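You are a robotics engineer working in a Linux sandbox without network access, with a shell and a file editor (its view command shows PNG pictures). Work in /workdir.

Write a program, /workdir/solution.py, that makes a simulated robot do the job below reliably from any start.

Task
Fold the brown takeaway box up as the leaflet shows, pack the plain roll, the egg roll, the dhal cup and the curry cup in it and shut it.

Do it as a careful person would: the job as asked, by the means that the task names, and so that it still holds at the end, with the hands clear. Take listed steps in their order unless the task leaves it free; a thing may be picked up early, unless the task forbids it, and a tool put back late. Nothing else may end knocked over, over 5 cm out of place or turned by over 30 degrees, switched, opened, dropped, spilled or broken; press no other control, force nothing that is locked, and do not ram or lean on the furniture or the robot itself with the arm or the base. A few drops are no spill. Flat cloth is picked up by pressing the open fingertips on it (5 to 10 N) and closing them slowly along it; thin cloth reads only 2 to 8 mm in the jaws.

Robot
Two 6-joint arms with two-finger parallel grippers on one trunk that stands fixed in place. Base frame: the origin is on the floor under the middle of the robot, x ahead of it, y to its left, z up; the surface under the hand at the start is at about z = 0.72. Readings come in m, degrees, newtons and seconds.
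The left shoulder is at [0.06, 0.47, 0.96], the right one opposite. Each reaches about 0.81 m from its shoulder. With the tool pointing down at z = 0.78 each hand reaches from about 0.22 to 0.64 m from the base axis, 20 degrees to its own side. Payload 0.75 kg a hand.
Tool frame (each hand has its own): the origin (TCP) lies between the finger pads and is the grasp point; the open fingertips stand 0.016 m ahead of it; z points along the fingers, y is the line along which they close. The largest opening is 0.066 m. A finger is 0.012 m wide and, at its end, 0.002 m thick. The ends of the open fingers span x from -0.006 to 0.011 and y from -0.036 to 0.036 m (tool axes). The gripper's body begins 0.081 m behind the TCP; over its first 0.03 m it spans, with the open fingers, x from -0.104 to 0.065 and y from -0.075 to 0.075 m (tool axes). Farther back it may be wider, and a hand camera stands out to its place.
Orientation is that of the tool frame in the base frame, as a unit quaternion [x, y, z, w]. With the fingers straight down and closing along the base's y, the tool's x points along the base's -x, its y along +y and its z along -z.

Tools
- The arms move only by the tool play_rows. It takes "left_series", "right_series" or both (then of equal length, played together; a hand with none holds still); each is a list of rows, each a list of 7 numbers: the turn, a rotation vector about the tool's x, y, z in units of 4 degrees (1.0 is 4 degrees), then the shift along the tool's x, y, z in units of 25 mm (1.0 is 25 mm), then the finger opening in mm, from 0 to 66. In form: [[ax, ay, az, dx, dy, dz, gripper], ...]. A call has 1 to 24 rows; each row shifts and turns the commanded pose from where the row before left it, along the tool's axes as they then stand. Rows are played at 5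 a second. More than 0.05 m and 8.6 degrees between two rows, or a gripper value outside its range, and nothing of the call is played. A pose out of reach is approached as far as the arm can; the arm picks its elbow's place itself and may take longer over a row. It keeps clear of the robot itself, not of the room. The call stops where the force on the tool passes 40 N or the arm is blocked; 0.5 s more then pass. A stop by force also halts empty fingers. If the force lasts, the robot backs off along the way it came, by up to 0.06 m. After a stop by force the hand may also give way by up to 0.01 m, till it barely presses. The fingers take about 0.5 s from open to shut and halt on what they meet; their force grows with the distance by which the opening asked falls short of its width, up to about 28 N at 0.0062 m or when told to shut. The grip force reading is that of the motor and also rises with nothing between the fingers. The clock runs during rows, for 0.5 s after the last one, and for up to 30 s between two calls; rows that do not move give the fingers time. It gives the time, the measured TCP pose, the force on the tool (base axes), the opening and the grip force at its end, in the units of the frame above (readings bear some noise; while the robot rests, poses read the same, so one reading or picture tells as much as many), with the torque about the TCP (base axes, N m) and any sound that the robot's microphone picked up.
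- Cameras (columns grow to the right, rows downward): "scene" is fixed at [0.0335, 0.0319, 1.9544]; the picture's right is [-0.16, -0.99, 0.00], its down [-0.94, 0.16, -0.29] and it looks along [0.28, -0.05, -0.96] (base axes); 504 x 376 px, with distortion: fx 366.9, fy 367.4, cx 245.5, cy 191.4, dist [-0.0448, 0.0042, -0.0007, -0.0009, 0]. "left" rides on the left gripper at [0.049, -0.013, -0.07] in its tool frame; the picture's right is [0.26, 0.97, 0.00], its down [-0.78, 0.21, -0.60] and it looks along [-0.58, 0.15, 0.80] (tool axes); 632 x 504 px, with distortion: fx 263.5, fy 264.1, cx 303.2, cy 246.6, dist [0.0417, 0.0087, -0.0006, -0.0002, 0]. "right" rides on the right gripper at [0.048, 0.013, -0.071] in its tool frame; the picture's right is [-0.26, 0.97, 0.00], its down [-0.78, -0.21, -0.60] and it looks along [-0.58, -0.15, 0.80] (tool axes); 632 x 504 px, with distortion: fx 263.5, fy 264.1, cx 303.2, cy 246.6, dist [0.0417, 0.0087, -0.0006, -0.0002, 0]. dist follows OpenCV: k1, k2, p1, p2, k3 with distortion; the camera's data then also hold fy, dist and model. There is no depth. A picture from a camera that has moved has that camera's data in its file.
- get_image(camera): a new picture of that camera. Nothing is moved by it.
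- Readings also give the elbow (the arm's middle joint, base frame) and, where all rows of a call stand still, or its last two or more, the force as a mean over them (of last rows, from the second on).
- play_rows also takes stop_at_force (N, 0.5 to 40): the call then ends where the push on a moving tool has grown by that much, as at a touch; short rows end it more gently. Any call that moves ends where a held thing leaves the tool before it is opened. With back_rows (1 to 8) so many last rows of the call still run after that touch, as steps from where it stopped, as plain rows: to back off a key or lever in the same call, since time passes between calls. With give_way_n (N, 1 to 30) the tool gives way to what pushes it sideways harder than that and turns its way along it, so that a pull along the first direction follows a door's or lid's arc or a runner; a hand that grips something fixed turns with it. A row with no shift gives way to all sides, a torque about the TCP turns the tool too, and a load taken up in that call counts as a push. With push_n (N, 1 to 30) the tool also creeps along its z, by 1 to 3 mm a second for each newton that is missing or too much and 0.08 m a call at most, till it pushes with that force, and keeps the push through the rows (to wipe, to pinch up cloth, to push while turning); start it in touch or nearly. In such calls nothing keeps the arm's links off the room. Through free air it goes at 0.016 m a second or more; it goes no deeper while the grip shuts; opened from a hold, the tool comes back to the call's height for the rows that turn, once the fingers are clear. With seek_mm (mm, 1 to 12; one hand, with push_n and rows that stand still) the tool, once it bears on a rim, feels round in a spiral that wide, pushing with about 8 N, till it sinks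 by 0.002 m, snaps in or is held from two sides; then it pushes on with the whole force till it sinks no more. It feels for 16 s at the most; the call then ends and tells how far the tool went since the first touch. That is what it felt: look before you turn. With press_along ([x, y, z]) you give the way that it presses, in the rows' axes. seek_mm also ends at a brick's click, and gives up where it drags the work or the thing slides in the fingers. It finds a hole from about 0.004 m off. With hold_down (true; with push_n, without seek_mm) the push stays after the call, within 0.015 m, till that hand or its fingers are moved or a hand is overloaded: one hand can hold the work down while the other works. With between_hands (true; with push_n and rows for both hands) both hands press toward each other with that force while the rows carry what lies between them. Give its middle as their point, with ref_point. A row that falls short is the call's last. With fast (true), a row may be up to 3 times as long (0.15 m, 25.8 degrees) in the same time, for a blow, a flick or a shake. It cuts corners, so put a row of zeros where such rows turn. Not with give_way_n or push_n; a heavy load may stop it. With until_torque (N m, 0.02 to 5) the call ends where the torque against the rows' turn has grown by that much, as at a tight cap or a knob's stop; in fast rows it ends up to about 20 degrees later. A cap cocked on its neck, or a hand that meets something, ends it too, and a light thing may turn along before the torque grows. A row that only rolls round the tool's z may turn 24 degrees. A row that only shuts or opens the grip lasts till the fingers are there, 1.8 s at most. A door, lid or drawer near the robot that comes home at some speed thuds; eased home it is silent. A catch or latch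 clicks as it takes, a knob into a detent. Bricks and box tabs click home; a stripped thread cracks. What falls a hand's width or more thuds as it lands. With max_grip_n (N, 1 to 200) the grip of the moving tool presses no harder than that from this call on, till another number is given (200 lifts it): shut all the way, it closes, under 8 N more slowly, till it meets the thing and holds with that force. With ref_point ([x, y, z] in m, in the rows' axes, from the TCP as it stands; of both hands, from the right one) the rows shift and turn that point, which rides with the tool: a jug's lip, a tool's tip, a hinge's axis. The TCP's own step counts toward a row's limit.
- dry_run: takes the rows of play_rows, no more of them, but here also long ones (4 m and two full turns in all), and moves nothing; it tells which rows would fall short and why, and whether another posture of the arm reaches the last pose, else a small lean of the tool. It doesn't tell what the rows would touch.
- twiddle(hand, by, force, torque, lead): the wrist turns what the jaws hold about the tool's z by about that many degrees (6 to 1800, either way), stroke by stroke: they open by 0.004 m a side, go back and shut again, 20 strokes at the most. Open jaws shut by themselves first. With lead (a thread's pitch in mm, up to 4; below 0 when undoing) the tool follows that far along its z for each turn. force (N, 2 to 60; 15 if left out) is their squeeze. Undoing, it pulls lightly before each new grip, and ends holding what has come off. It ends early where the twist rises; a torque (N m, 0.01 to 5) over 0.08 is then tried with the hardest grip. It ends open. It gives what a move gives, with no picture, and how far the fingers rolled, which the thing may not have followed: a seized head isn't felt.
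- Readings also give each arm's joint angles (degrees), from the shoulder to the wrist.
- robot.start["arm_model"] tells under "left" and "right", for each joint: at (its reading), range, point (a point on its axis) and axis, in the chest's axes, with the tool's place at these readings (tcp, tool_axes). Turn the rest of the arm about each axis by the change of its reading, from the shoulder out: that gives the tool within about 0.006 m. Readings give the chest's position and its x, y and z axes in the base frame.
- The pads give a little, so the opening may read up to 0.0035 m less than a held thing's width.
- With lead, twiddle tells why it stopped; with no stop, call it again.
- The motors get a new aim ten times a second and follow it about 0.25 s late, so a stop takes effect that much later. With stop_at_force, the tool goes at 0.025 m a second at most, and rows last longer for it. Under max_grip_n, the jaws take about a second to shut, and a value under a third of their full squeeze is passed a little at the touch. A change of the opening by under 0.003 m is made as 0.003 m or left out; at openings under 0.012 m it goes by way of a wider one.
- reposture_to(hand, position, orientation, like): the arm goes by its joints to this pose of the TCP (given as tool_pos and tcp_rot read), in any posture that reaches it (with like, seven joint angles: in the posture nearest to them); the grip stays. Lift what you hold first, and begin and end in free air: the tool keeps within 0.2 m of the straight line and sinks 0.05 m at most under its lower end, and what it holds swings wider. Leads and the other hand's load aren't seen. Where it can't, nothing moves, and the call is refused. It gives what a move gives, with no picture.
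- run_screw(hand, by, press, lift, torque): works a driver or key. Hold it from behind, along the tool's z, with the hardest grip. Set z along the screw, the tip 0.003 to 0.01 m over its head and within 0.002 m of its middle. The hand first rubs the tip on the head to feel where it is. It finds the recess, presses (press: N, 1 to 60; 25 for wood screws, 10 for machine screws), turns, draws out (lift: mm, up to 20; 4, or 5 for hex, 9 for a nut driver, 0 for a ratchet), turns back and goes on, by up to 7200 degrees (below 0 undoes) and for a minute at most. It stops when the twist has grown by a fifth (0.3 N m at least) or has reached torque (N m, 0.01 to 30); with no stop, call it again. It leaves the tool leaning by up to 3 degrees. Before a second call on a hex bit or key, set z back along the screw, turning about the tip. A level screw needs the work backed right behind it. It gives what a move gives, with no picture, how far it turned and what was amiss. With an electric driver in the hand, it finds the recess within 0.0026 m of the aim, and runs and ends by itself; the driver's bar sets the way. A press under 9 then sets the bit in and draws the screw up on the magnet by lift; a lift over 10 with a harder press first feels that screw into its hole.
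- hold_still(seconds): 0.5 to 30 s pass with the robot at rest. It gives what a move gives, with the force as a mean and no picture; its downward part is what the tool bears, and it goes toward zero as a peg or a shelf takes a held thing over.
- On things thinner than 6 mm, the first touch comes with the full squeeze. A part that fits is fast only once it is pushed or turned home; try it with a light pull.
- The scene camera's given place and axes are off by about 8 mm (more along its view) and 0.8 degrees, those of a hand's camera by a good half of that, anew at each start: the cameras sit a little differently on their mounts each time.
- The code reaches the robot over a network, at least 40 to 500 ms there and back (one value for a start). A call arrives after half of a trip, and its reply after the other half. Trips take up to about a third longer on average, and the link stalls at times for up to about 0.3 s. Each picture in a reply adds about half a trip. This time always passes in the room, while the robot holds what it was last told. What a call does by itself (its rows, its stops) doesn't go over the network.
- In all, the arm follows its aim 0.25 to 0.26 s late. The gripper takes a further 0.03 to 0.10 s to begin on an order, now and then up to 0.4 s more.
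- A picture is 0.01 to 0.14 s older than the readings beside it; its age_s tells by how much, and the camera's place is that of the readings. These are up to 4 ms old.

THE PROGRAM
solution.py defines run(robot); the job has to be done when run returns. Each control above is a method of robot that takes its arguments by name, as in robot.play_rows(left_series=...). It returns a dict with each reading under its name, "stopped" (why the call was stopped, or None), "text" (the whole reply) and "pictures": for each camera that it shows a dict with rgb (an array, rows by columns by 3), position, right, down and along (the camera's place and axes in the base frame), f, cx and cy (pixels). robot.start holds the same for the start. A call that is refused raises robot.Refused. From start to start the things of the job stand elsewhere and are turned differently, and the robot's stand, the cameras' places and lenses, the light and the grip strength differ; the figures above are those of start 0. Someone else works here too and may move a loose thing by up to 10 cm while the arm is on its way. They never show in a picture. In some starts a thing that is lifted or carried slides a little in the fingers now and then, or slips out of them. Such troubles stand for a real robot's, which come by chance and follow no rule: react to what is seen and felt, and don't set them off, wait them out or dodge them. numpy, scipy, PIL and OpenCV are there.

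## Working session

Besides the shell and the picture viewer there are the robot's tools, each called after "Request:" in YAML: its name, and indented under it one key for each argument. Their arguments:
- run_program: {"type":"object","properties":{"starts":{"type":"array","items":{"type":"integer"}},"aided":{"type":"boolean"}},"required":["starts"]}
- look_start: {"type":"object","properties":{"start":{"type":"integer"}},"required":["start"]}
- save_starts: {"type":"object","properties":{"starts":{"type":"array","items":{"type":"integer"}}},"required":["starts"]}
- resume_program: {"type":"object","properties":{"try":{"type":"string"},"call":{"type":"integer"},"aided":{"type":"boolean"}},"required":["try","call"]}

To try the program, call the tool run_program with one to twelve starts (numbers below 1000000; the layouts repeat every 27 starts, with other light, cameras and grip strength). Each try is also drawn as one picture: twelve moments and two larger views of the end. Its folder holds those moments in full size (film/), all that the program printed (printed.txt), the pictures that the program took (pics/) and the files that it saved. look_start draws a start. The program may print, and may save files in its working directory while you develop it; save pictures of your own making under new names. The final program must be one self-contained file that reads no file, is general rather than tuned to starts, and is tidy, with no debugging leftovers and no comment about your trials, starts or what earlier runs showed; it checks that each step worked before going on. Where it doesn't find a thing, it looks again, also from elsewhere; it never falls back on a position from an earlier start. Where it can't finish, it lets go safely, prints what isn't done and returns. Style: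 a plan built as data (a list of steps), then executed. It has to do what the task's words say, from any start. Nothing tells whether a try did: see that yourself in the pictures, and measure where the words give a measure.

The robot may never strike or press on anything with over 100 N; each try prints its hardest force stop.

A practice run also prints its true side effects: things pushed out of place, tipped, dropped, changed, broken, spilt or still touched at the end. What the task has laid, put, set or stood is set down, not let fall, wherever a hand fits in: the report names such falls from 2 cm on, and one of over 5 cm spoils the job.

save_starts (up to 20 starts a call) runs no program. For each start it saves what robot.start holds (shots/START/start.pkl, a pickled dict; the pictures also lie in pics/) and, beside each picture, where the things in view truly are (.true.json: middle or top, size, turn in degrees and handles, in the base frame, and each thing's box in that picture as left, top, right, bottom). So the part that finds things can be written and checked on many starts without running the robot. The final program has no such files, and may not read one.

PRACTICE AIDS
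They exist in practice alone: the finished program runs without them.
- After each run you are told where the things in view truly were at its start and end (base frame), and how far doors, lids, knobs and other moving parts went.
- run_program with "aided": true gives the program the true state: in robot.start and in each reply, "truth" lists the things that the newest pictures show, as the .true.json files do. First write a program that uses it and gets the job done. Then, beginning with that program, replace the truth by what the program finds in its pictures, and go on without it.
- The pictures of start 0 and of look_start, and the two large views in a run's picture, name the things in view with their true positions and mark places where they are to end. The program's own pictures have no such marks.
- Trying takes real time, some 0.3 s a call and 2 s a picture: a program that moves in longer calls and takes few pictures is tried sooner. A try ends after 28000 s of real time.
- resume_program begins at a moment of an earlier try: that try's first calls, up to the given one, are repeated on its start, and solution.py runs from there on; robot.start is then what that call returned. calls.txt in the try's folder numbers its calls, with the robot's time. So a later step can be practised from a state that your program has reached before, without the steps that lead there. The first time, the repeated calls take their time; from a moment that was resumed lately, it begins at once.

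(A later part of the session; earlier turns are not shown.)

```bash
cd /workdir; ls; wc -l src/*.py; cat mk.py; cat devrig.py
```

```text
an1.pkl
an1.py
an2.py
an3.py
an4.py
an5.py
an6.py
bot0.py
bot1.py
dbg.py
dev.py
devrig.py
ed.py
evs.py
fake.py
fitfinger.py
flap0.py
last.sh
lib0.py
mk.py
montage.py
mounts.pkl
old
ov.py
pics
pics.py
r_state.py
res.py
runs
shots
solution.py
src
start0
t1.py
t10.py
t11.py
t12.py
t13.py
t14.py
t15.py
t16.py
t17.py
t18.py
t19.py
t2.py
t3.py
t4.py
t5.py
t6.py
t7.py
t8.py
t9.py
trk0.py
v
  136 src/a_base.py
   66 src/b_kin.py
   55 src/c_blank.py
  148 src/d_track.py
  103 src/e_find.py
  156 src/e_world.py
  242 src/f_rig.py
  387 src/g_folds.py
  145 src/h_lid.py
  229 src/i_pack.py
  110 src/j_plan.py
 1777 total
"""mk.py [dev] [NAME=VALUE ...] [run:call] [extra.py] -> solution.py"""
import glob,sys,pickle
def source():
    return ''.join(open(f).read() for f in sorted(glob.glob('/workdir/src/[a-y]_*.py')))
if __name__=='__main__':
    s=source()
    if sys.argv[1:]:
        s+=open('/workdir/devrig.py').read()
        for a in sys.argv[1:]:
            if '=' in a: s+=a+'\n'
            elif ':' in a:
                r,n=a.split(':'); d=sorted(glob.glob(f'/workdir/runs/{r}*'))[0]; log=pickle.load(open(d+'/log.pkl','rb')); n=int(n)
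                s+='RESUME=%r\nRESUME_AT=%d\nFIRST=%d\n'%(log[n-1]['state'],n,(log[n] if n<len(log) else log[n-1])['step']); print(d,s[-9:])
            elif a.endswith('.py'): s+=open(a).read()
    open('/workdir/solution.py','w').write(s)


# ================================================================ development wrapper
import pickle, builtins, copy, traceback, sys as _sys, time as _time
def print(*a, **k):
    with open('out.txt', 'a') as f: builtins.print(*a, file=f, **k)
np.set_printoptions(precision=4, suppress=True, linewidth=200)
BOXN = 'brown takeaway box'
def short(n): return ''.join(w[0] for w in n.split()).upper() if n != 'lid' else 'lid'
def ints(v, s=1): return ','.join('%d' % round(x * s) for x in v)
class Spy:
    """Logs every call; keeps the newest truth of each thing."""
    def __init__(s, robot):
        s.r = robot; s.start = robot.start; s.Refused = robot.Refused; s.log = []; s.truth = {}; s.fresh = set(); s.rig = None; s.step = 0; s.shown = {}; s.pending = None; s.take(robot.start)
    def take(s, r):
        s.fresh = set()
        for t in r.get('truth') or []: s.truth[t['name']] = t; s.fresh.add(t['name'])
    def flush(s):
        if s.log and s.log[-1]['kind'] != 'old' and 'state' not in s.log[-1]: s.log[-1]['state'] = s.state()
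        if s.pending:
            e, s.pending, rig = s.pending, None, s.rig; out = ''
            Bi = inverse(rig.belief.box())
            for h in HANDS:
                if h + '_series' in e['kw']:
                    out += f" {h[0]} {ints(apply(Bi @ rig.tool(h), TIP), 1000)} e{ints(Bi[:3, :3] @ rig.miss(h), 1000)} F{ints(Bi[:3, :3] @ rig.force(h))} w{1000 * rig.width(h):.1f}/{rig.reading[h + '_gripper_force']:.0f}"
            if e['kind'] != 'pic': print(f"#{len(s.log)} {e['tag']}{out} |{s.tstate()}", *e['extra'])
    def __getattr__(s, name):
        def call(**kw):
            s.flush()
            f = _sys._getframe(1); tags = []
            while f.f_code.co_name not in ('stepper', 'run', 'test', '<module>'):
                if not (isinstance(f.f_locals.get('self'), Rig) and f.f_code.co_name not in ('travel', 'park')): tags.append(f.f_code.co_name)
                last = f; f = f.f_back
            r = getattr(s.r, name)(**kw); s.take(r)
            e = dict(kind=name, kw=kw, r={k: v for k, v in r.items() if k != 'pictures'}, tag='<'.join(tags[:2]), step=s.step, extra=[])
            if name == 'get_image':
                c = kw['camera']; e.update(kind='pic', cam=c, pic=r['pictures'][c], q=None if c == 'scene' else s.rig.joints(c), before=copy.deepcopy(vars(s.rig.belief)), fits=[])
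            else:
                e['extra'] = ['>> ' + l[:110] for l in r['text'].split('\n') if not l.startswith(('left_', 'right_', 'chest', 't:', 'stop', 'left joints', 'right joints'))] + (['>> ' + r['stopped'][:110]] if r['stopped'] else [])
            s.log.append(e); s.pending = e; return r
        return call
    def state(s):
        d = {k: v for k, v in vars(s.rig).items() if k not in ('robot', 'belief')}
        d['reading'] = {k: v for k, v in d['reading'].items() if k not in ('pictures', 'truth', 'arm_model')}
        return pickle.dumps((d, vars(s.rig.belief), s.truth))
    def ang(s, n): return s.truth.get(BOXN + ' ' + n, {}).get('now', np.nan)
    def tstate(s):
        out = ''
        for k, t in sorted(s.truth.items()):
            v = np.array([t['now']]) if 'now' in t and k.startswith(BOXN) else np.r_[np.array(t['centre']) * 1000, t['yaw'], t['tilt']] if k == BOXN or k in FOOD else None
            if v is not None and np.abs(v - s.shown.get(k, 0)).max() > 1.9:
                s.shown[k] = v; out += f" {short(k[19:]) if 'now' in t else 'box' if k == BOXN else short(k)}={ints(v if len(v) == 1 or v[4] else v[:4] if k in FOOD else v[[0, 1, 3]])}"
        return out
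_see_box, _fit, _see_food, _run = Belief.see_box, Sight.fit, see_food, run
def _fit2(self, *a):
    SPY.match = m = _fit(self, *a); SPY.sight = self; return m
def _see_box2(w, camera, picture, q, moved, reach=0.0):
    before = copy.deepcopy(vars(w)); ok = _see_box(w, camera, picture, q, moved, reach); t = SPY.truth.get(BOXN); x = SPY.sight.x; A = w.angles(x); B = w.box(x)
    SPY.log[-1].get('fits', []).append((before, moved, reach))
    print(f"#{len(SPY.log)} LOOK {camera[0]} m{SPY.match:.2f}{'' if ok else ' BAD'} at {ints(B[:2, 3], 1000)},{yaw_of(B):.0f}", *([f"err {ints(B[:2, 3] - t['centre'][:2], 1000)},{yaw_of(B) - t['yaw']:.1f}"] if t else []),
          *[f'{short(k)}={v:.0f}({SPY.ang(k):.0f})' for k, v in A.items() if k in moved or (abs(v - SPY.ang(k)) > 3.5 and BOXN + ' ' + k in SPY.fresh)])
    return ok
_find_food = find_food
def find_food(picture, eye, name, *a):
    T, m = _find_food(picture, eye, name, *a); t = SPY.truth.get(name)
    print(f"#{len(SPY.log)} FOOD {name} m{m:.2f} at {ints(T[:2, 3], 1000)},{yaw_of(T):.0f}", *([f"err {ints(T[:2, 3] - t['centre'][:2], 1000)},{((yaw_of(T) - t['yaw'] + 90) % 180 - 90) * ('roll' in name):.0f}"] if t else []))
    return T, m
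Belief.see_box, Sight.fit = _see_box2, _fit2
_Rig = Rig
class Rig(_Rig):
    def __init__(self, spy):
        if 'RESUME' in globals():
            d, b, truth = pickle.loads(RESUME); spy.truth = {**truth, **spy.truth}
            vars(self).update(d); self.robot = spy; self.belief = Belief(); vars(self.belief).update(b); spy.log = [dict(kind='old')] * RESUME_AT
        else: _Rig.__init__(self, spy)
        spy.rig = self
class Enough(Exception): pass
def run(robot):
    global SPY, PLAN
    SPY = Spy(robot); t0 = _time.time(); count = {}
    def wrap(k, title, action):
        def stepper(rig, *a):
            SPY.flush(); SPY.step = k; count[k] = count.get(k, 0) + 1
            if k > globals().get('LAST', 99) or count[k] > globals().get('TRIES', 99): raise Enough
            print(f'== {k} {title} (after #{len(SPY.log)}, {_time.time() - t0:.0f}s)')
            try: return action(rig, *a)
            except Trouble:
                SPY.flush()
                if count[k] >= globals().get('TRIES', 99): print('!!', traceback.format_exc().split('\n')[-2]); raise Enough
                raise
        return stepper
    PLAN = [(t, wrap(k, t, f), *a) for k, (t, f, *a) in enumerate(PLAN) if k >= globals().get('FIRST', 0)]
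    try: test(Rig(SPY)) if 'test' in globals() else _run(SPY)
    except Enough: pass
    except Exception: print(traceback.format_exc())
    SPY.flush(); print(f'== end (after #{len(SPY.log)}, {_time.time() - t0:.0f}s)', ' '.join(f'{short(k)}={SPY.ang(k):.0f}' for k in CREASES))
    for k, e in enumerate(SPY.log[:-1]):
        if e['kind'] == 'pic' and SPY.log[k + 1]['kind'] == 'pic' and 0: e.pop('state', None)
    pickle.dump(SPY.log, open('log.pkl', 'wb'))
```

```bash
cd /workdir; cat src/a_base.py src/b_kin.py src/c_blank.py
```

```text
import re
from itertools import product

import cv2
import numpy as np
from scipy.spatial.transform import Rotation

HANDS = ("left", "right")
UP = np.array([0.0, 0.0, 1.0])
TABLE = 0.72


# ---------------------------------------------------------------- frames

def unit(v):
    v = np.asarray(v, float)
    return v / np.linalg.norm(v, axis=-1, keepdims=True)


def rotation(vector):
    return cv2.Rodrigues(np.asarray(vector, float))[0]


def turn(axis, degrees):
    return rotation(unit(axis) * np.radians(degrees))


def turn_vector(R):
    return Rotation.from_matrix(R).as_rotvec()


def frame(R=None, p=(0, 0, 0)):
    T = np.eye(4)
    if R is not None:
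        T[:3, :3] = R
    T[:3, 3] = p
    return T


def inverse(T):
    return frame(T[:3, :3].T, -T[:3, :3].T @ T[:3, 3])


def apply(T, points):
    return np.asarray(points, float) @ T[:3, :3].T + T[:3, 3]


def about(point, axis, degrees):
    """The motion that turns about a line."""
    R = turn(axis, degrees)
    return frame(R, np.asarray(point, float) - R @ np.asarray(point, float))


def nudge(six):
    """A small motion from a shift and a rotation vector."""
    return frame(rotation(six[3:6]), six[:3])


def gap(A, B):
    """Shift and rotation vector from frame A to frame B, in A's axes."""
    D = inverse(A) @ B
    return np.r_[D[:3, 3], turn_vector(D[:3, :3])]


def on_table(x, y, yaw, z=0.0):
    return frame(turn(UP, yaw), (x, y, z))


def yaw_of(T):
    return float(np.degrees(np.arctan2(T[1, 0], T[0, 0])))


# ---------------------------------------------------------------- pictures

def disc(size):
    return cv2.getStructuringElement(cv2.MORPH_ELLIPSE, (size, size))


class Picture:
    def __init__(self, data):
        self.rgb = np.asarray(data["rgb"])[:, :, :3].astype(np.float32)
        self.rgb *= np.clip(140 / (np.percentile(self.rgb, 80) + 1), 1, 8)
        self.height, self.width = self.rgb.shape[:2]
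        self.f = np.array([data["f"], data.get("fy", data["f"])], float)
        self.centre = np.array([data["cx"], data["cy"]], float)
        self.dist = np.asarray(data.get("dist", np.zeros(5)), float)
        u, _, vt = np.linalg.svd(np.c_[data["right"], data["down"], data["along"]])
        self.pose = frame(u @ vt, data["position"])
        soft = cv2.GaussianBlur(self.rgb, (0, 0), 0.8)
        self.grey = soft.mean(axis=2)
        self.warmth = (soft[..., 0] - soft[..., 2]) / (soft[..., 0] + soft[..., 2] + 40)
        self.redness = (soft[..., 0] - soft[..., 1]) / (soft[..., 0] + soft[..., 1] + 40)
        shade = np.log(self.grey + 10)
        self.flutes = cv2.GaussianBlur(cv2.morphologyEx(shade, cv2.MORPH_BLACKHAT, disc(11)), (0, 0), 1.0)
        self.hidden = np.zeros_like(self.grey)
        self.hide(cv2.morphologyEx(((self.grey < 55) & (self.warmth < 0.1)).astype(np.uint8), cv2.MORPH_OPEN, disc(7)))

    def hide(self, mask):
        """Notes where the robot itself stands in the picture."""
        self.hidden = np.maximum(self.hidden, cv2.dilate(mask, disc(9)))

    def project(self, points):
        """Pixels of points that are given in the camera's frame."""
        depth = np.maximum(points[..., 2], 1e-3)
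        x, y = np.clip(points[..., 0] / depth, -3, 3), np.clip(points[..., 1] / depth, -3, 3)
        k1, k2, p1, p2 = self.dist[:4]
        r2 = x * x + y * y
        s = 1 + k1 * r2 + k2 * r2 * r2
        return np.stack([x * s + 2 * p1 * x * y + p2 * (r2 + 2 * x * x),
                         y * s + p1 * (r2 + 2 * y * y) + 2 * p2 * x * y], -1) * self.f + self.centre

    def rays(self, pixels):
        """Directions, in the camera's frame, in which pixels look."""
        K = np.array([[self.f[0], 0, self.centre[0]], [0, self.f[1], self.centre[1]], [0, 0, 1]])
        flat = cv2.undistortPoints(np.asarray(pixels, float).reshape(-1, 1, 2), K, self.dist)[:, 0]
        return np.c_[flat, np.ones(len(flat))]

    def inside(self, pixels, margin=2):
        return ((pixels[..., 0] > margin) & (pixels[..., 0] < self.width - 1 - margin)
                & (pixels[..., 1] > margin) & (pixels[..., 1] < self.height - 1 - margin))


def sample(image, pixels):
    pixels = np.asarray(pixels, np.float32)
    flat = pixels.reshape(-1, pixels.shape[-2], 2)
    values = cv2.remap(image, flat[..., 0], flat[..., 1], cv2.INTER_LINEAR, borderMode=cv2.BORDER_REPLICATE)
    return values.reshape(pixels.shape[:-1] + image.shape[2:])


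def peak(scores, steps):
    """Place and height of the highest score of each row, between the samples."""
    rows = np.arange(len(scores))
    k = np.clip(scores.argmax(axis=1), 1, scores.shape[1] - 2)
    a, b, c = scores[rows, k - 1], scores[rows, k], scores[rows, k + 1]
    shift = np.clip(0.5 * (a - c) / np.minimum(a - 2 * b + c, -1e-9), -1, 1)
    return steps[k] + shift * (steps[1] - steps[0]), b


# ---------------------------------------------------------------- the arms' geometry

SHOULDERS = {"left": np.array([0.06, 0.47, 0.96]), "right": np.array([0.06, -0.47, 0.96])}
UPPER_ARM, FOREARM, HAND_LENGTH = np.array([0.06, 0.0, 0.3]), 0.3, 0.2
JOINT_RANGES = np.radians([[-175, 175], [-104, 70], [20, 178], [-175, 175], [4, 126], [-175, 175]])  # elbow and wrist stay bent
HAND_TO_TOOL = np.array([[0.0, 0, 1], [0, 1, 0], [-1, 0, 0]])
X_AXIS, Y_AXIS = np.eye(3)[:2]


def joints_of(reading, hand):
    """The six joint angles in radians, counted alike for both arms."""
    q = np.radians(np.delete(reading[hand + "_joint angles"], 2))
    return q * ([-1, 1, 1, -1, 1, -1] if hand == "left" else 1)


def links(hand, q):
    """The tool's frame, and a point and the direction of each joint's axis."""
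    steps = [(SHOULDERS[hand], UP, q[0]), (np.zeros(3), Y_AXIS, q[1]), (UPPER_ARM, Y_AXIS, q[2] - np.pi / 2),
             (FOREARM * X_AXIS, X_AXIS, q[3]), (np.zeros(3), Y_AXIS, q[4]), (np.zeros(3), X_AXIS, q[5])]
    R, p, points, axes = np.eye(3), np.zeros(3), [], []
    for offset, axis, angle in steps:
        p = p + R @ offset
        points.append(p)
        axes.append(R @ axis)
        R = R @ rotation(axis * angle)
    return frame(R @ HAND_TO_TOOL, p + R[:, 0] * HAND_LENGTH), np.array(points), np.array(axes)


def jacobian(hand, q):
    T, points, axes = links(hand, q)
    return np.vstack([np.cross(axes, T[:3, 3] - points).T, axes.T])


def solve_joints(hand, T, near):
    """The joint angles for a tool frame that lie nearest to those given, or None beyond the reach."""
    wrist = T[:3, 3] - HAND_LENGTH * T[:3, 2] - SHOULDERS[hand]
    out, upper = np.hypot(wrist[0], wrist[1]), np.linalg.norm(UPPER_ARM)
    span = np.hypot(out, wrist[2])
    if not 0.05 < span < upper + FOREARM - 1e-4:
        return None
    at_shoulder = np.arccos((upper ** 2 + span ** 2 - FOREARM ** 2) / (2 * upper * span))
    at_elbow = np.arccos((upper ** 2 + FOREARM ** 2 - span ** 2) / (2 * upper * FOREARM))
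    lean = np.arctan2(UPPER_ARM[0], UPPER_ARM[2])
    swing = np.arctan2(wrist[1], wrist[0])
    shoulder = np.pi / 2 - np.arctan2(wrist[2], out) - at_shoulder - lean
    elbow = np.pi - at_elbow + lean
    W = (rotation(UP * swing) @ rotation(Y_AXIS * (shoulder + elbow - np.pi / 2))).T @ T[:3, :3] @ HAND_TO_TOOL.T
    q = np.array([swing, shoulder, elbow, np.arctan2(W[1, 0], -W[2, 0]),
                  np.arccos(np.clip(W[0, 0], -1, 1)), np.arctan2(W[0, 1], W[0, 2])])
    return near + (q - near + np.pi) % (2 * np.pi) - np.pi


def joint_room(q):
    """Degrees left to the nearest joint limit; those to a straight wrist count less."""
    if q is None:
        return -180.0
    return float(np.degrees(np.minimum((q - JOINT_RANGES[:, 0]) * (1, 1, 1, 1, 0.625, 1), JOINT_RANGES[:, 1] - q).min()))


def tool_axes(along, across):
    """The tool's axes from the direction of the fingers and, roughly, that of its y."""
    z = unit(along)
    y = unit(np.asarray(across, float) - z * (z @ across))
    return np.c_[np.cross(y, z), y, z]


# ---------------------------------------------------------------- the box

# The box's frame lies in the middle of its floor, halfway through the card: x toward the right side,
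# y toward the lid, z up. Outlines are those of the flat blank, in mm, anticlockwise, each beginning
# with its crease.
CARD = 0.003
HALF_WIDTH, HALF_DEPTH, WALL = 0.0965, 0.0815, 0.0533


def mirrored(outline):
    return [(-x, y) for x, y in outline[1::-1] + outline[:1:-1]]


SIDE = [(96.5, 81.5), (96.5, -81.5), (100, -78.2), (148, -78.2), (149.8, -78.2), (149.8, 78.2), (148, 78.2), (100, 78.2)]
FRONT_EAR = [(148, -78.2), (99.7, -78.2), (99.7, -137), (138, -137), (148, -119)]
BACK_EAR = [(99.7, 78.2), (148, 78.2), (148, 119), (138, 137), (99.7, 137)]
WING = [(92, 280), (92, 141), (106, 146), (116, 153.5), (124, 163), (131, 175), (137, 189), (137, 263)]
PANELS = {
    "floor": (None, [(-96.5, -81.5), (96.5, -81.5), (96.5, 81.5), (-96.5, 81.5)]),
    "right side": ("floor", SIDE),
    "left side": ("floor", mirrored(SIDE)),
    "right front ear": ("right side", FRONT_EAR),
    "left front ear": ("left side", mirrored(FRONT_EAR)),
    "right back ear": ("right side", BACK_EAR),
    "left back ear": ("left side", mirrored(BACK_EAR)),
    "front wall": ("floor", [(98, -81.5), (-98, -81.5), (-98, -134.8), (98, -134.8)]),
    "wall top": ("front wall", [(94, -134.8), (-94, -134.8), (-94, -141.5), (94, -141.5)]),
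    "inner wall": ("wall top", [(94, -141.5), (-94, -141.5), (-92, -191.5), (-70, -191.5), (-69, -194), (-37, -194),
                                (-36, -191.5), (36, -191.5), (37, -194), (69, -194), (70, -191.5), (92, -191.5)]),
    "back wall": ("floor", [(-98, 81.5), (98, 81.5), (98, 134.8), (-98, 134.8)]),
    "lid": ("back wall", [(-92, 134.8), (92, 134.8), (92, 287.6), (-92, 287.6)]),
    "right lid wing": ("lid", WING),
    "left lid wing": ("lid", mirrored(WING)),
    "lid flap": ("lid", [(-87, 287.6), (87, 287.6), (75, 332), (-75, 332)]),
}
OUTLINES = {name: np.c_[np.array(outline) / 1000, np.zeros(len(outline))] for name, (_, outline) in PANELS.items()}
CREASES = list(PANELS)[1:]
SLOTS = [np.array([(x0, -72.8, 0), (x1, -72.8, 0), (x1, -77.2, 0), (x0, -77.2, 0)]) / 1000
         for x0, x1 in ((34.7, 71.3), (-71.3, -34.7))]


def crease(name):
    """A point of a panel's crease and the axis about which it folds up, on the flat blank."""
    a, b = OUTLINES[name][:2]
    return (a + b) / 2, unit(b - a)


def panel_frames(angles):
    """For each panel, the motion from the flat blank to where it is at these fold angles."""
    frames = {"floor": np.eye(4)}
    for name in CREASES:
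        frames[name] = frames[PANELS[name][0]] @ about(*crease(name), angles.get(name, 0.0))
    return frames
```

```bash
cd /workdir; cat src/d_track.py src/e_find.py
```

```text
# ---------------------------------------------------------------- the fingers in a hand's own picture

TIP = np.array([0.0038, 0.0, 0.016])  # middle of the fingertips' ends in the tool's frame
MOUNT_DOUBT = np.r_[0.003, 0.003, 0.0055, np.radians([0.3, 0.3, 0.3])]


def finger_edges(opening):
    """Points on the fingers' outline as their own camera sees it, and the outline's direction there."""
    points, ways = [], []
    for side in (-1, 1):
        corners = np.array([(-0.0168, 0.004, -0.03), (-0.0012, -0.0001, 0.016), (0.0088, -0.0001, 0.016),
                            (0.0088, 0.0014, 0.016), (0.0137, 0.0117, -0.008)])
        corners[:, 1] = side * (corners[:, 1] + opening / 2)
        for a, b, shares in ((0, 1, np.linspace(0.05, 0.95, 14)), (1, 2, np.linspace(0.2, 0.8, 6)),
                             (3, 4, np.linspace(0.1, 0.95, 10))):
            points += [corners[a] + (corners[b] - corners[a]) * share for share in shares]
            ways += [unit(corners[b] - corners[a]) * side] * len(shares)
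    return np.array(points), np.array(ways)


def find_mount(picture, mount, opening):
    """The camera's true frame on the tool, from the open fingers, and the misfit in pixels."""
    points, ways = finger_edges(opening)
    six = np.zeros(6)

    def pixels(six, points=points):
        return picture.project(apply(inverse(mount @ nudge(six)), points))

    for reach in (40, 25, 10, 4, 3):
        at = pixels(six)
        across = unit(pixels(six, points + ways * 1e-4) - at)[:, ::-1] * (1, -1)
        steps = np.arange(-reach, reach + 0.1, 0.5)
        shade = sample(np.minimum(picture.grey, 100) if reach > 5 else picture.grey,
                       at[:, None] + across[:, None] * steps[:, None])
        offset, strength = peak(np.gradient(shade, axis=1), steps)
        found = at + across * offset[:, None]
        for _ in range(3):
            miss = ((pixels(six) - found) * across).sum(axis=1)
            J = np.stack([((pixels(six + step) - pixels(six)) * across).sum(axis=1) / 1e-6
                          for step in np.eye(6) * 1e-6], axis=1)
            weight = (strength > 3) / (1 + (5 * miss / reach) ** 2) / (0.75 if reach < 5 else 12)
            six = six - np.linalg.solve(J.T @ (J * weight[:, None]) + np.diag(MOUNT_DOUBT ** -2),
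                                        J.T @ (weight * miss) + six / MOUNT_DOUBT ** 2)
    return mount @ nudge(six), float(np.mean(np.minimum(np.abs(miss), 3)))


def finger_mask(picture, mount, opening):
    """Where a hand's fingers stand in its own picture."""
    mask = np.zeros(picture.grey.shape, np.uint8)
    for side in (-1, 1):
        corners = np.array([(-0.0012, 0, 0.016), (0.0088, 0, 0.016), (0.0088, 0.0014, 0.016), (0.0137, 0.0117, -0.008),
                            (0.016, 0.03, -0.03), (0.016, 0.035, -0.055), (-0.04, 0.004, -0.085), (-0.04, 0.06, -0.085)])
        corners[:, 1] = side * (corners[:, 1] + opening / 2)
        cv2.fillConvexPoly(mask, cv2.convexHull(picture.project(apply(inverse(mount), corners)).astype(np.int32)), 1)
    return mask


# ---------------------------------------------------------------- the box in a picture

def covers(name, points):
    """Which points of the flat blank lie on this panel."""
    def within(loop):
        a, b = loop[:, None, :2], np.roll(loop, -1, axis=0)[:, None, :2]
        spans = (a[..., 1] > points[:, 1]) != (b[..., 1] > points[:, 1])
        rise = np.where(b[..., 1] == a[..., 1], 1, b[..., 1] - a[..., 1])
        cross = a[..., 0] + (points[:, 1] - a[..., 1]) * (b[..., 0] - a[..., 0]) / rise
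        return (spans & (points[:, 0] < cross)).sum(axis=0) % 2 == 1
    on = within(OUTLINES[name])
    return on & ~within(SLOTS[0]) & ~within(SLOTS[1]) if name == "floor" else on


def edge_samples(spacing=0.005):
    """Points along the panels' edges: panel, place, direction of the edge, the way out of the card, and whether it is cut."""
    rows = []
    for index, name in enumerate(PANELS):
        for loop in [OUTLINES[name]] + (SLOTS if name == "floor" else []):
            for a, b in zip(loop, np.roll(loop, -1, axis=0)):
                length = np.linalg.norm(b - a)
                if length > 0.008:
                    way, count = (b - a) / length, int(round(length / spacing))
                    rows += [[index, *(a + (b - a) * share), *way, way[1], -way[0], 0.0] for share in (np.arange(count) + 0.5) / count]
    rows = np.array(rows)
    cut = ~np.any([covers(name, rows[:, 1:3] + rows[:, 7:9] * 0.0008) for name in PANELS], axis=0)
    return rows[:, 0].astype(int), rows[:, 1:4], rows[:, 4:7], rows[:, 7:10], cut


EDGE_PANEL, EDGE_POINT, EDGE_WAY, EDGE_OUT, EDGE_CUT = edge_samples()
EDGE_FLUTED = EDGE_CUT & (np.abs(EDGE_WAY[:, 1]) > 0.7)  # cuts across the flutes show as dark, dashed lines
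HANGS_ON = np.zeros((len(PANELS), len(CREASES)), bool)
for _k, _name in enumerate(CREASES):
    HANGS_ON[_k + 1] = HANGS_ON[list(PANELS).index(PANELS[_name][0])]
    HANGS_ON[_k + 1, _k] = True


def first_hit(frames, eye, rays):
    """For rays from the eye, in the box's frame: how many of their lengths away the card is."""
    depth = np.full(len(rays), np.inf)
    for name in PANELS:
        back = inverse(frames[name])
        origin, ways = apply(back, eye), rays @ back[:3, :3].T
        t = -origin[2] / np.where(np.abs(ways[:, 2]) < 1e-9, 1e-9, ways[:, 2])
        hit = (t > 0) & (t < depth) & covers(name, origin[:2] + ways[:, :2] * t[:, None])
        depth[hit] = t[hit]
    return depth


def posed(frames, panels, vectors, weight=1.0):
    """Points (or directions, with weight 0) of the flat blank, carried along with their panels."""
    F = np.array([frames[name] for name in PANELS])[panels]
    return np.einsum("nij,nj->ni", F[:, :3, :3], vectors) + weight * F[:, :3, 3]


class Outline:
    """Where the edges of the box are to show in a picture: against the background, or as fluted cuts."""

    def __init__(self, picture, view, frames, among):
        index = np.flatnonzero(among)
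        panel, eye = EDGE_PANEL[index], inverse(view)[:3, 3]
        middle = posed(frames, panel, EDGE_POINT[index])
        way, out = posed(frames, panel, EDGE_WAY[index], 0), posed(frames, panel, EDGE_OUT[index], 0)
        distance = np.linalg.norm(middle - eye, axis=1)
        aside = unit(np.cross(way, middle - eye))
        aside *= np.where((aside * out).sum(axis=1) < 0, -1, 1)[:, None]
        facing = (out * (eye - middle)).sum(axis=1) / distance
        fluted = EDGE_FLUTED[index] & (facing * CARD * picture.f[0] / distance > 1.8) & (out[:, 2] > 0.3)
        fluted &= first_hit(frames, eye, middle + out * 0.002 - eye) > 1
        face = np.sign((np.cross(out, way) * aside).sum(axis=1)) * ~fluted
        flat = EDGE_POINT[index] + UP * (face * CARD / 2)[:, None]
        points = posed(frames, panel, flat)
        clear = np.isinf(first_hit(frames, eye, points + aside * (distance * 0.006 + 0.0012 * ~EDGE_CUT[index])[:, None] - eye))
        at = picture.project(apply(view, points))
        along = (picture.project(apply(view, points + way * 1e-4)) - at) * 10 + 1e-9  # pixels for a millimetre
        across = unit(along)[:, ::-1] * (1, -1)
        across *= np.sign(((picture.project(apply(view, points + aside * 1e-4)) - at) * across).sum(axis=1))[:, None]
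        use = (fluted | clear) & (apply(view, points)[:, 2] > 0.03) & picture.inside(at, 4)
        use &= sample(picture.hidden, at[None])[0] < 0.01
        self.picture, self.index, self.flat, self.fluted = picture, index[use], flat[use], fluted[use]
        self.at, self.along, self.across = at[use], along[use], across[use]

    def evidence(self, steps):
        """How clearly each edge shows that many pixels outward of its place; 1 is clear."""
        picture, line = self.picture, self.at[:, None] + self.across[:, None] * steps[:, None]
        ridge = np.mean([sample(picture.flutes, line + self.along[:, None] * mm) for mm in (-3, -1.5, 0, 1.5, 3)], axis=0)
        step = sample(picture.warmth, line - self.across[:, None] * 1.5) - sample(picture.warmth, line + self.across[:, None] * 1.5)
        shown = (sample(picture.hidden, line) < 0.01) & picture.inside(line)
        return np.where(self.fluted[:, None], ridge / 0.25, step / 0.08) * shown


# ---------------------------------------------------------------- finding things by their colours

# Colours are warmth and redness beyond those of the table.
WHITE, BROWN, CRUST, YELLOW, RED = (-0.01, 0.0), (0.16, 0.04), (0.205, 0.06), (0.45, 0.07), (0.19, 0.15)
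FOOD = {"plain roll": WHITE, "egg roll": YELLOW, "dhal cup": CRUST, "curry cup": RED}
ROLL, CUP = np.array([0.042, 0.115, 0.027]), np.array([0.051, 0.051, 0.028])


def grid(xs, ys):
    return np.stack(np.meshgrid(xs, ys, indexing="ij"), axis=-1)


def food_marks(name):
    """Points of a thing, the colours that may show at them, and how much they count. A roll lies along y."""
    x, y = grid(*[np.arange(-0.068, 0.0681, 0.002)] * 2).reshape(-1, 2).T
    if "cup" in name:
        r, points = np.hypot(x, y), np.c_[x, y, np.full(len(x), CUP[2])]
        return [(points[r < 0.0175], [WHITE], 0.3), (points[(r > 0.0185) & (r < 0.0252)], [FOOD[name]], 0.5),
                (points[(r > 0.028) & (r < 0.035)], [WHITE, BROWN], 0.2)]
    points = np.c_[x, y, ROLL[2] / 2 * (1 + np.sqrt(np.maximum(0, 1 - (x / 0.021) ** 2 - (y / 0.0575) ** 8)))]
    beyond = np.maximum(np.abs(x) - 0.021, np.abs(y) - 0.0575)
    lettered = (np.abs(x) < 0.007) & (np.abs(y) < 0.018)
    return [(points[(beyond < 0) & (np.abs(y) < 0.025) & ~lettered], [FOOD[name]], 0.3),
            (points[(beyond < -0.001) & (np.abs(y) > 0.027)], [CRUST], 0.45),
            (points[(beyond > 0.002) & (beyond < 0.009)], [WHITE], 0.25)]


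def box_marks(angles, eye):
    """The same for the box at these fold angles; the eye is given in the box's frame."""
    frames, flat = panel_frames(angles), grid(np.arange(-0.15, 0.15, 0.005), np.arange(-0.2, 0.34, 0.005)).reshape(-1, 2)
    flat = np.c_[flat, np.zeros(len(flat))]
    card = np.vstack([apply(frames[name], flat[covers(name, flat[:, :2])]) for name in PANELS])
    around = np.vstack([posed(frames, EDGE_PANEL, EDGE_POINT + EDGE_OUT * step) for step in (0.006, 0.012, 0.018)])
    return [(card, [BROWN], 0.5), (around[np.isinf(first_hit(frames, eye, around - eye))], [WHITE], 0.5)]


class TopView:
    """A square of the table in a picture, as seen from above, with a margin around it."""

    def __init__(self, picture, eye, centre, reach, step=0.0025, height=0.0, margin=0.0):
        self.picture, self.eye, self.step, self.level = picture, eye, step, TABLE + height
        steps = np.arange(-reach - margin, reach + margin + 1e-6, step)
        self.places = grid(centre[0] + steps, centre[1] + steps)
        self.beyond = np.abs(grid(steps, steps)).max(axis=2) > reach
        points = apply(inverse(eye), np.dstack([self.places, np.full(self.places.shape[:2], self.level)]))
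        self.pixels = picture.project(points)
        self.shown = picture.inside(self.pixels) & (points[..., 2] > 0.03) & (sample(picture.hidden, self.pixels) < 0.01)
        self.colours = np.dstack([picture.warmth, picture.redness])
        seen = sample(self.colours, self.pixels)[self.shown]
        if len(seen):
            low, high = np.percentile(seen[:, 0], (10, 40))
            self.colours = self.colours - np.median(seen[(seen[:, 0] >= low) & (seen[:, 0] <= high)], axis=0).astype(np.float32)

    def unlike(self, colours):
        """For each pixel of the picture, how far it is from these colours, from 0 to 1."""
        far = np.min([(((self.colours - colour) / (max(0.15, colour[0] / 2), 0.085)) ** 2).sum(axis=2) for colour in colours], axis=0)
        return np.where(self.picture.hidden > 0, 0.5, np.minimum(far, 1)).astype(np.float32)

    def find(self, marks, yaws, floor=0.0):
        """The frame at which the marks fit best, and their misfit from 0 to 1."""
        maps = [self.unlike(colours) for _, colours, _ in marks]
        flat = [np.where(self.shown, sample(image, self.pixels), 0.5).astype(np.float32) - 0.5 for image in maps]
        middle, eye = np.r_[self.places.mean(axis=(0, 1)), TABLE + floor], self.eye[:3, 3]
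        half = int(max(np.linalg.norm(points, axis=1).max() for points, _, _ in marks) / self.step * 1.5)
        best = (np.inf,)
        for yaw in yaws:
            misfit = 1.0 * self.beyond
            for (points, _, weight), image in zip(marks, flat):
                rays = apply(on_table(*middle[:2], yaw, middle[2]), points) - eye
                cells = (eye + rays * (self.level - eye[2]) / rays[:, 2:] - middle)[:, :2] / self.step
                kernel = np.zeros((2 * half + 1, 2 * half + 1), np.float32)
                np.add.at(kernel, tuple(np.clip(np.round(cells).astype(int) + half, 0, 2 * half).T), weight / len(points))
                misfit = misfit + cv2.filter2D(image, -1, kernel, borderType=cv2.BORDER_CONSTANT)
            best = min(best, (misfit.min(), *self.places.reshape(-1, 2)[misfit.argmin()], yaw))

        def misfit(place):
            T, total = inverse(self.eye) @ on_table(*place, TABLE + floor), 0.0
            for (points, _, weight), image in zip(marks, maps):
                pixels = self.picture.project(apply(T, points))
                total += weight * np.where(self.picture.inside(pixels), sample(image, pixels[None])[0], 0.5).mean()
            return total

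        place, moves = np.array(best[1:]), np.diag([1, 1, 1000 * (len(yaws) > 1)])
        for size in np.repeat([0.003, 0.0015, 0.0007, 0.0003], 4):
            place = min(place + size * np.vstack([np.zeros(3), moves, -moves]), key=misfit)
        return on_table(*place, TABLE + floor), misfit(place)


def find_food(picture, eye, name, centre, reach, floor=0.0):
    view = TopView(picture, eye, centre, reach, height=0.022, margin=0.07)
    return view.find(food_marks(name), range(0, 180, 10) if "roll" in name else [0], floor)


def near_edge(picture, eye):
    """How far ahead of the robot the table begins."""
    view = TopView(picture, eye, (0.42, 0.2), 0.235)
    shade = np.log(sample(picture.grey, view.pixels) + 10)
    bare = view.shown & (sample(view.colours[..., 0], view.pixels) < 0.08)
    steps = (np.clip((shade[6:] - shade[:-6]) / 0.15, 0, 1) * bare[6:]).sum(axis=1) / (bare[6:].sum(axis=1) + 20)
    steps = steps[:len(steps) // 2]
    return view.places[3 + np.flatnonzero(steps > 0.7 * steps.max())[-1], 0, 0] - 0.005
```

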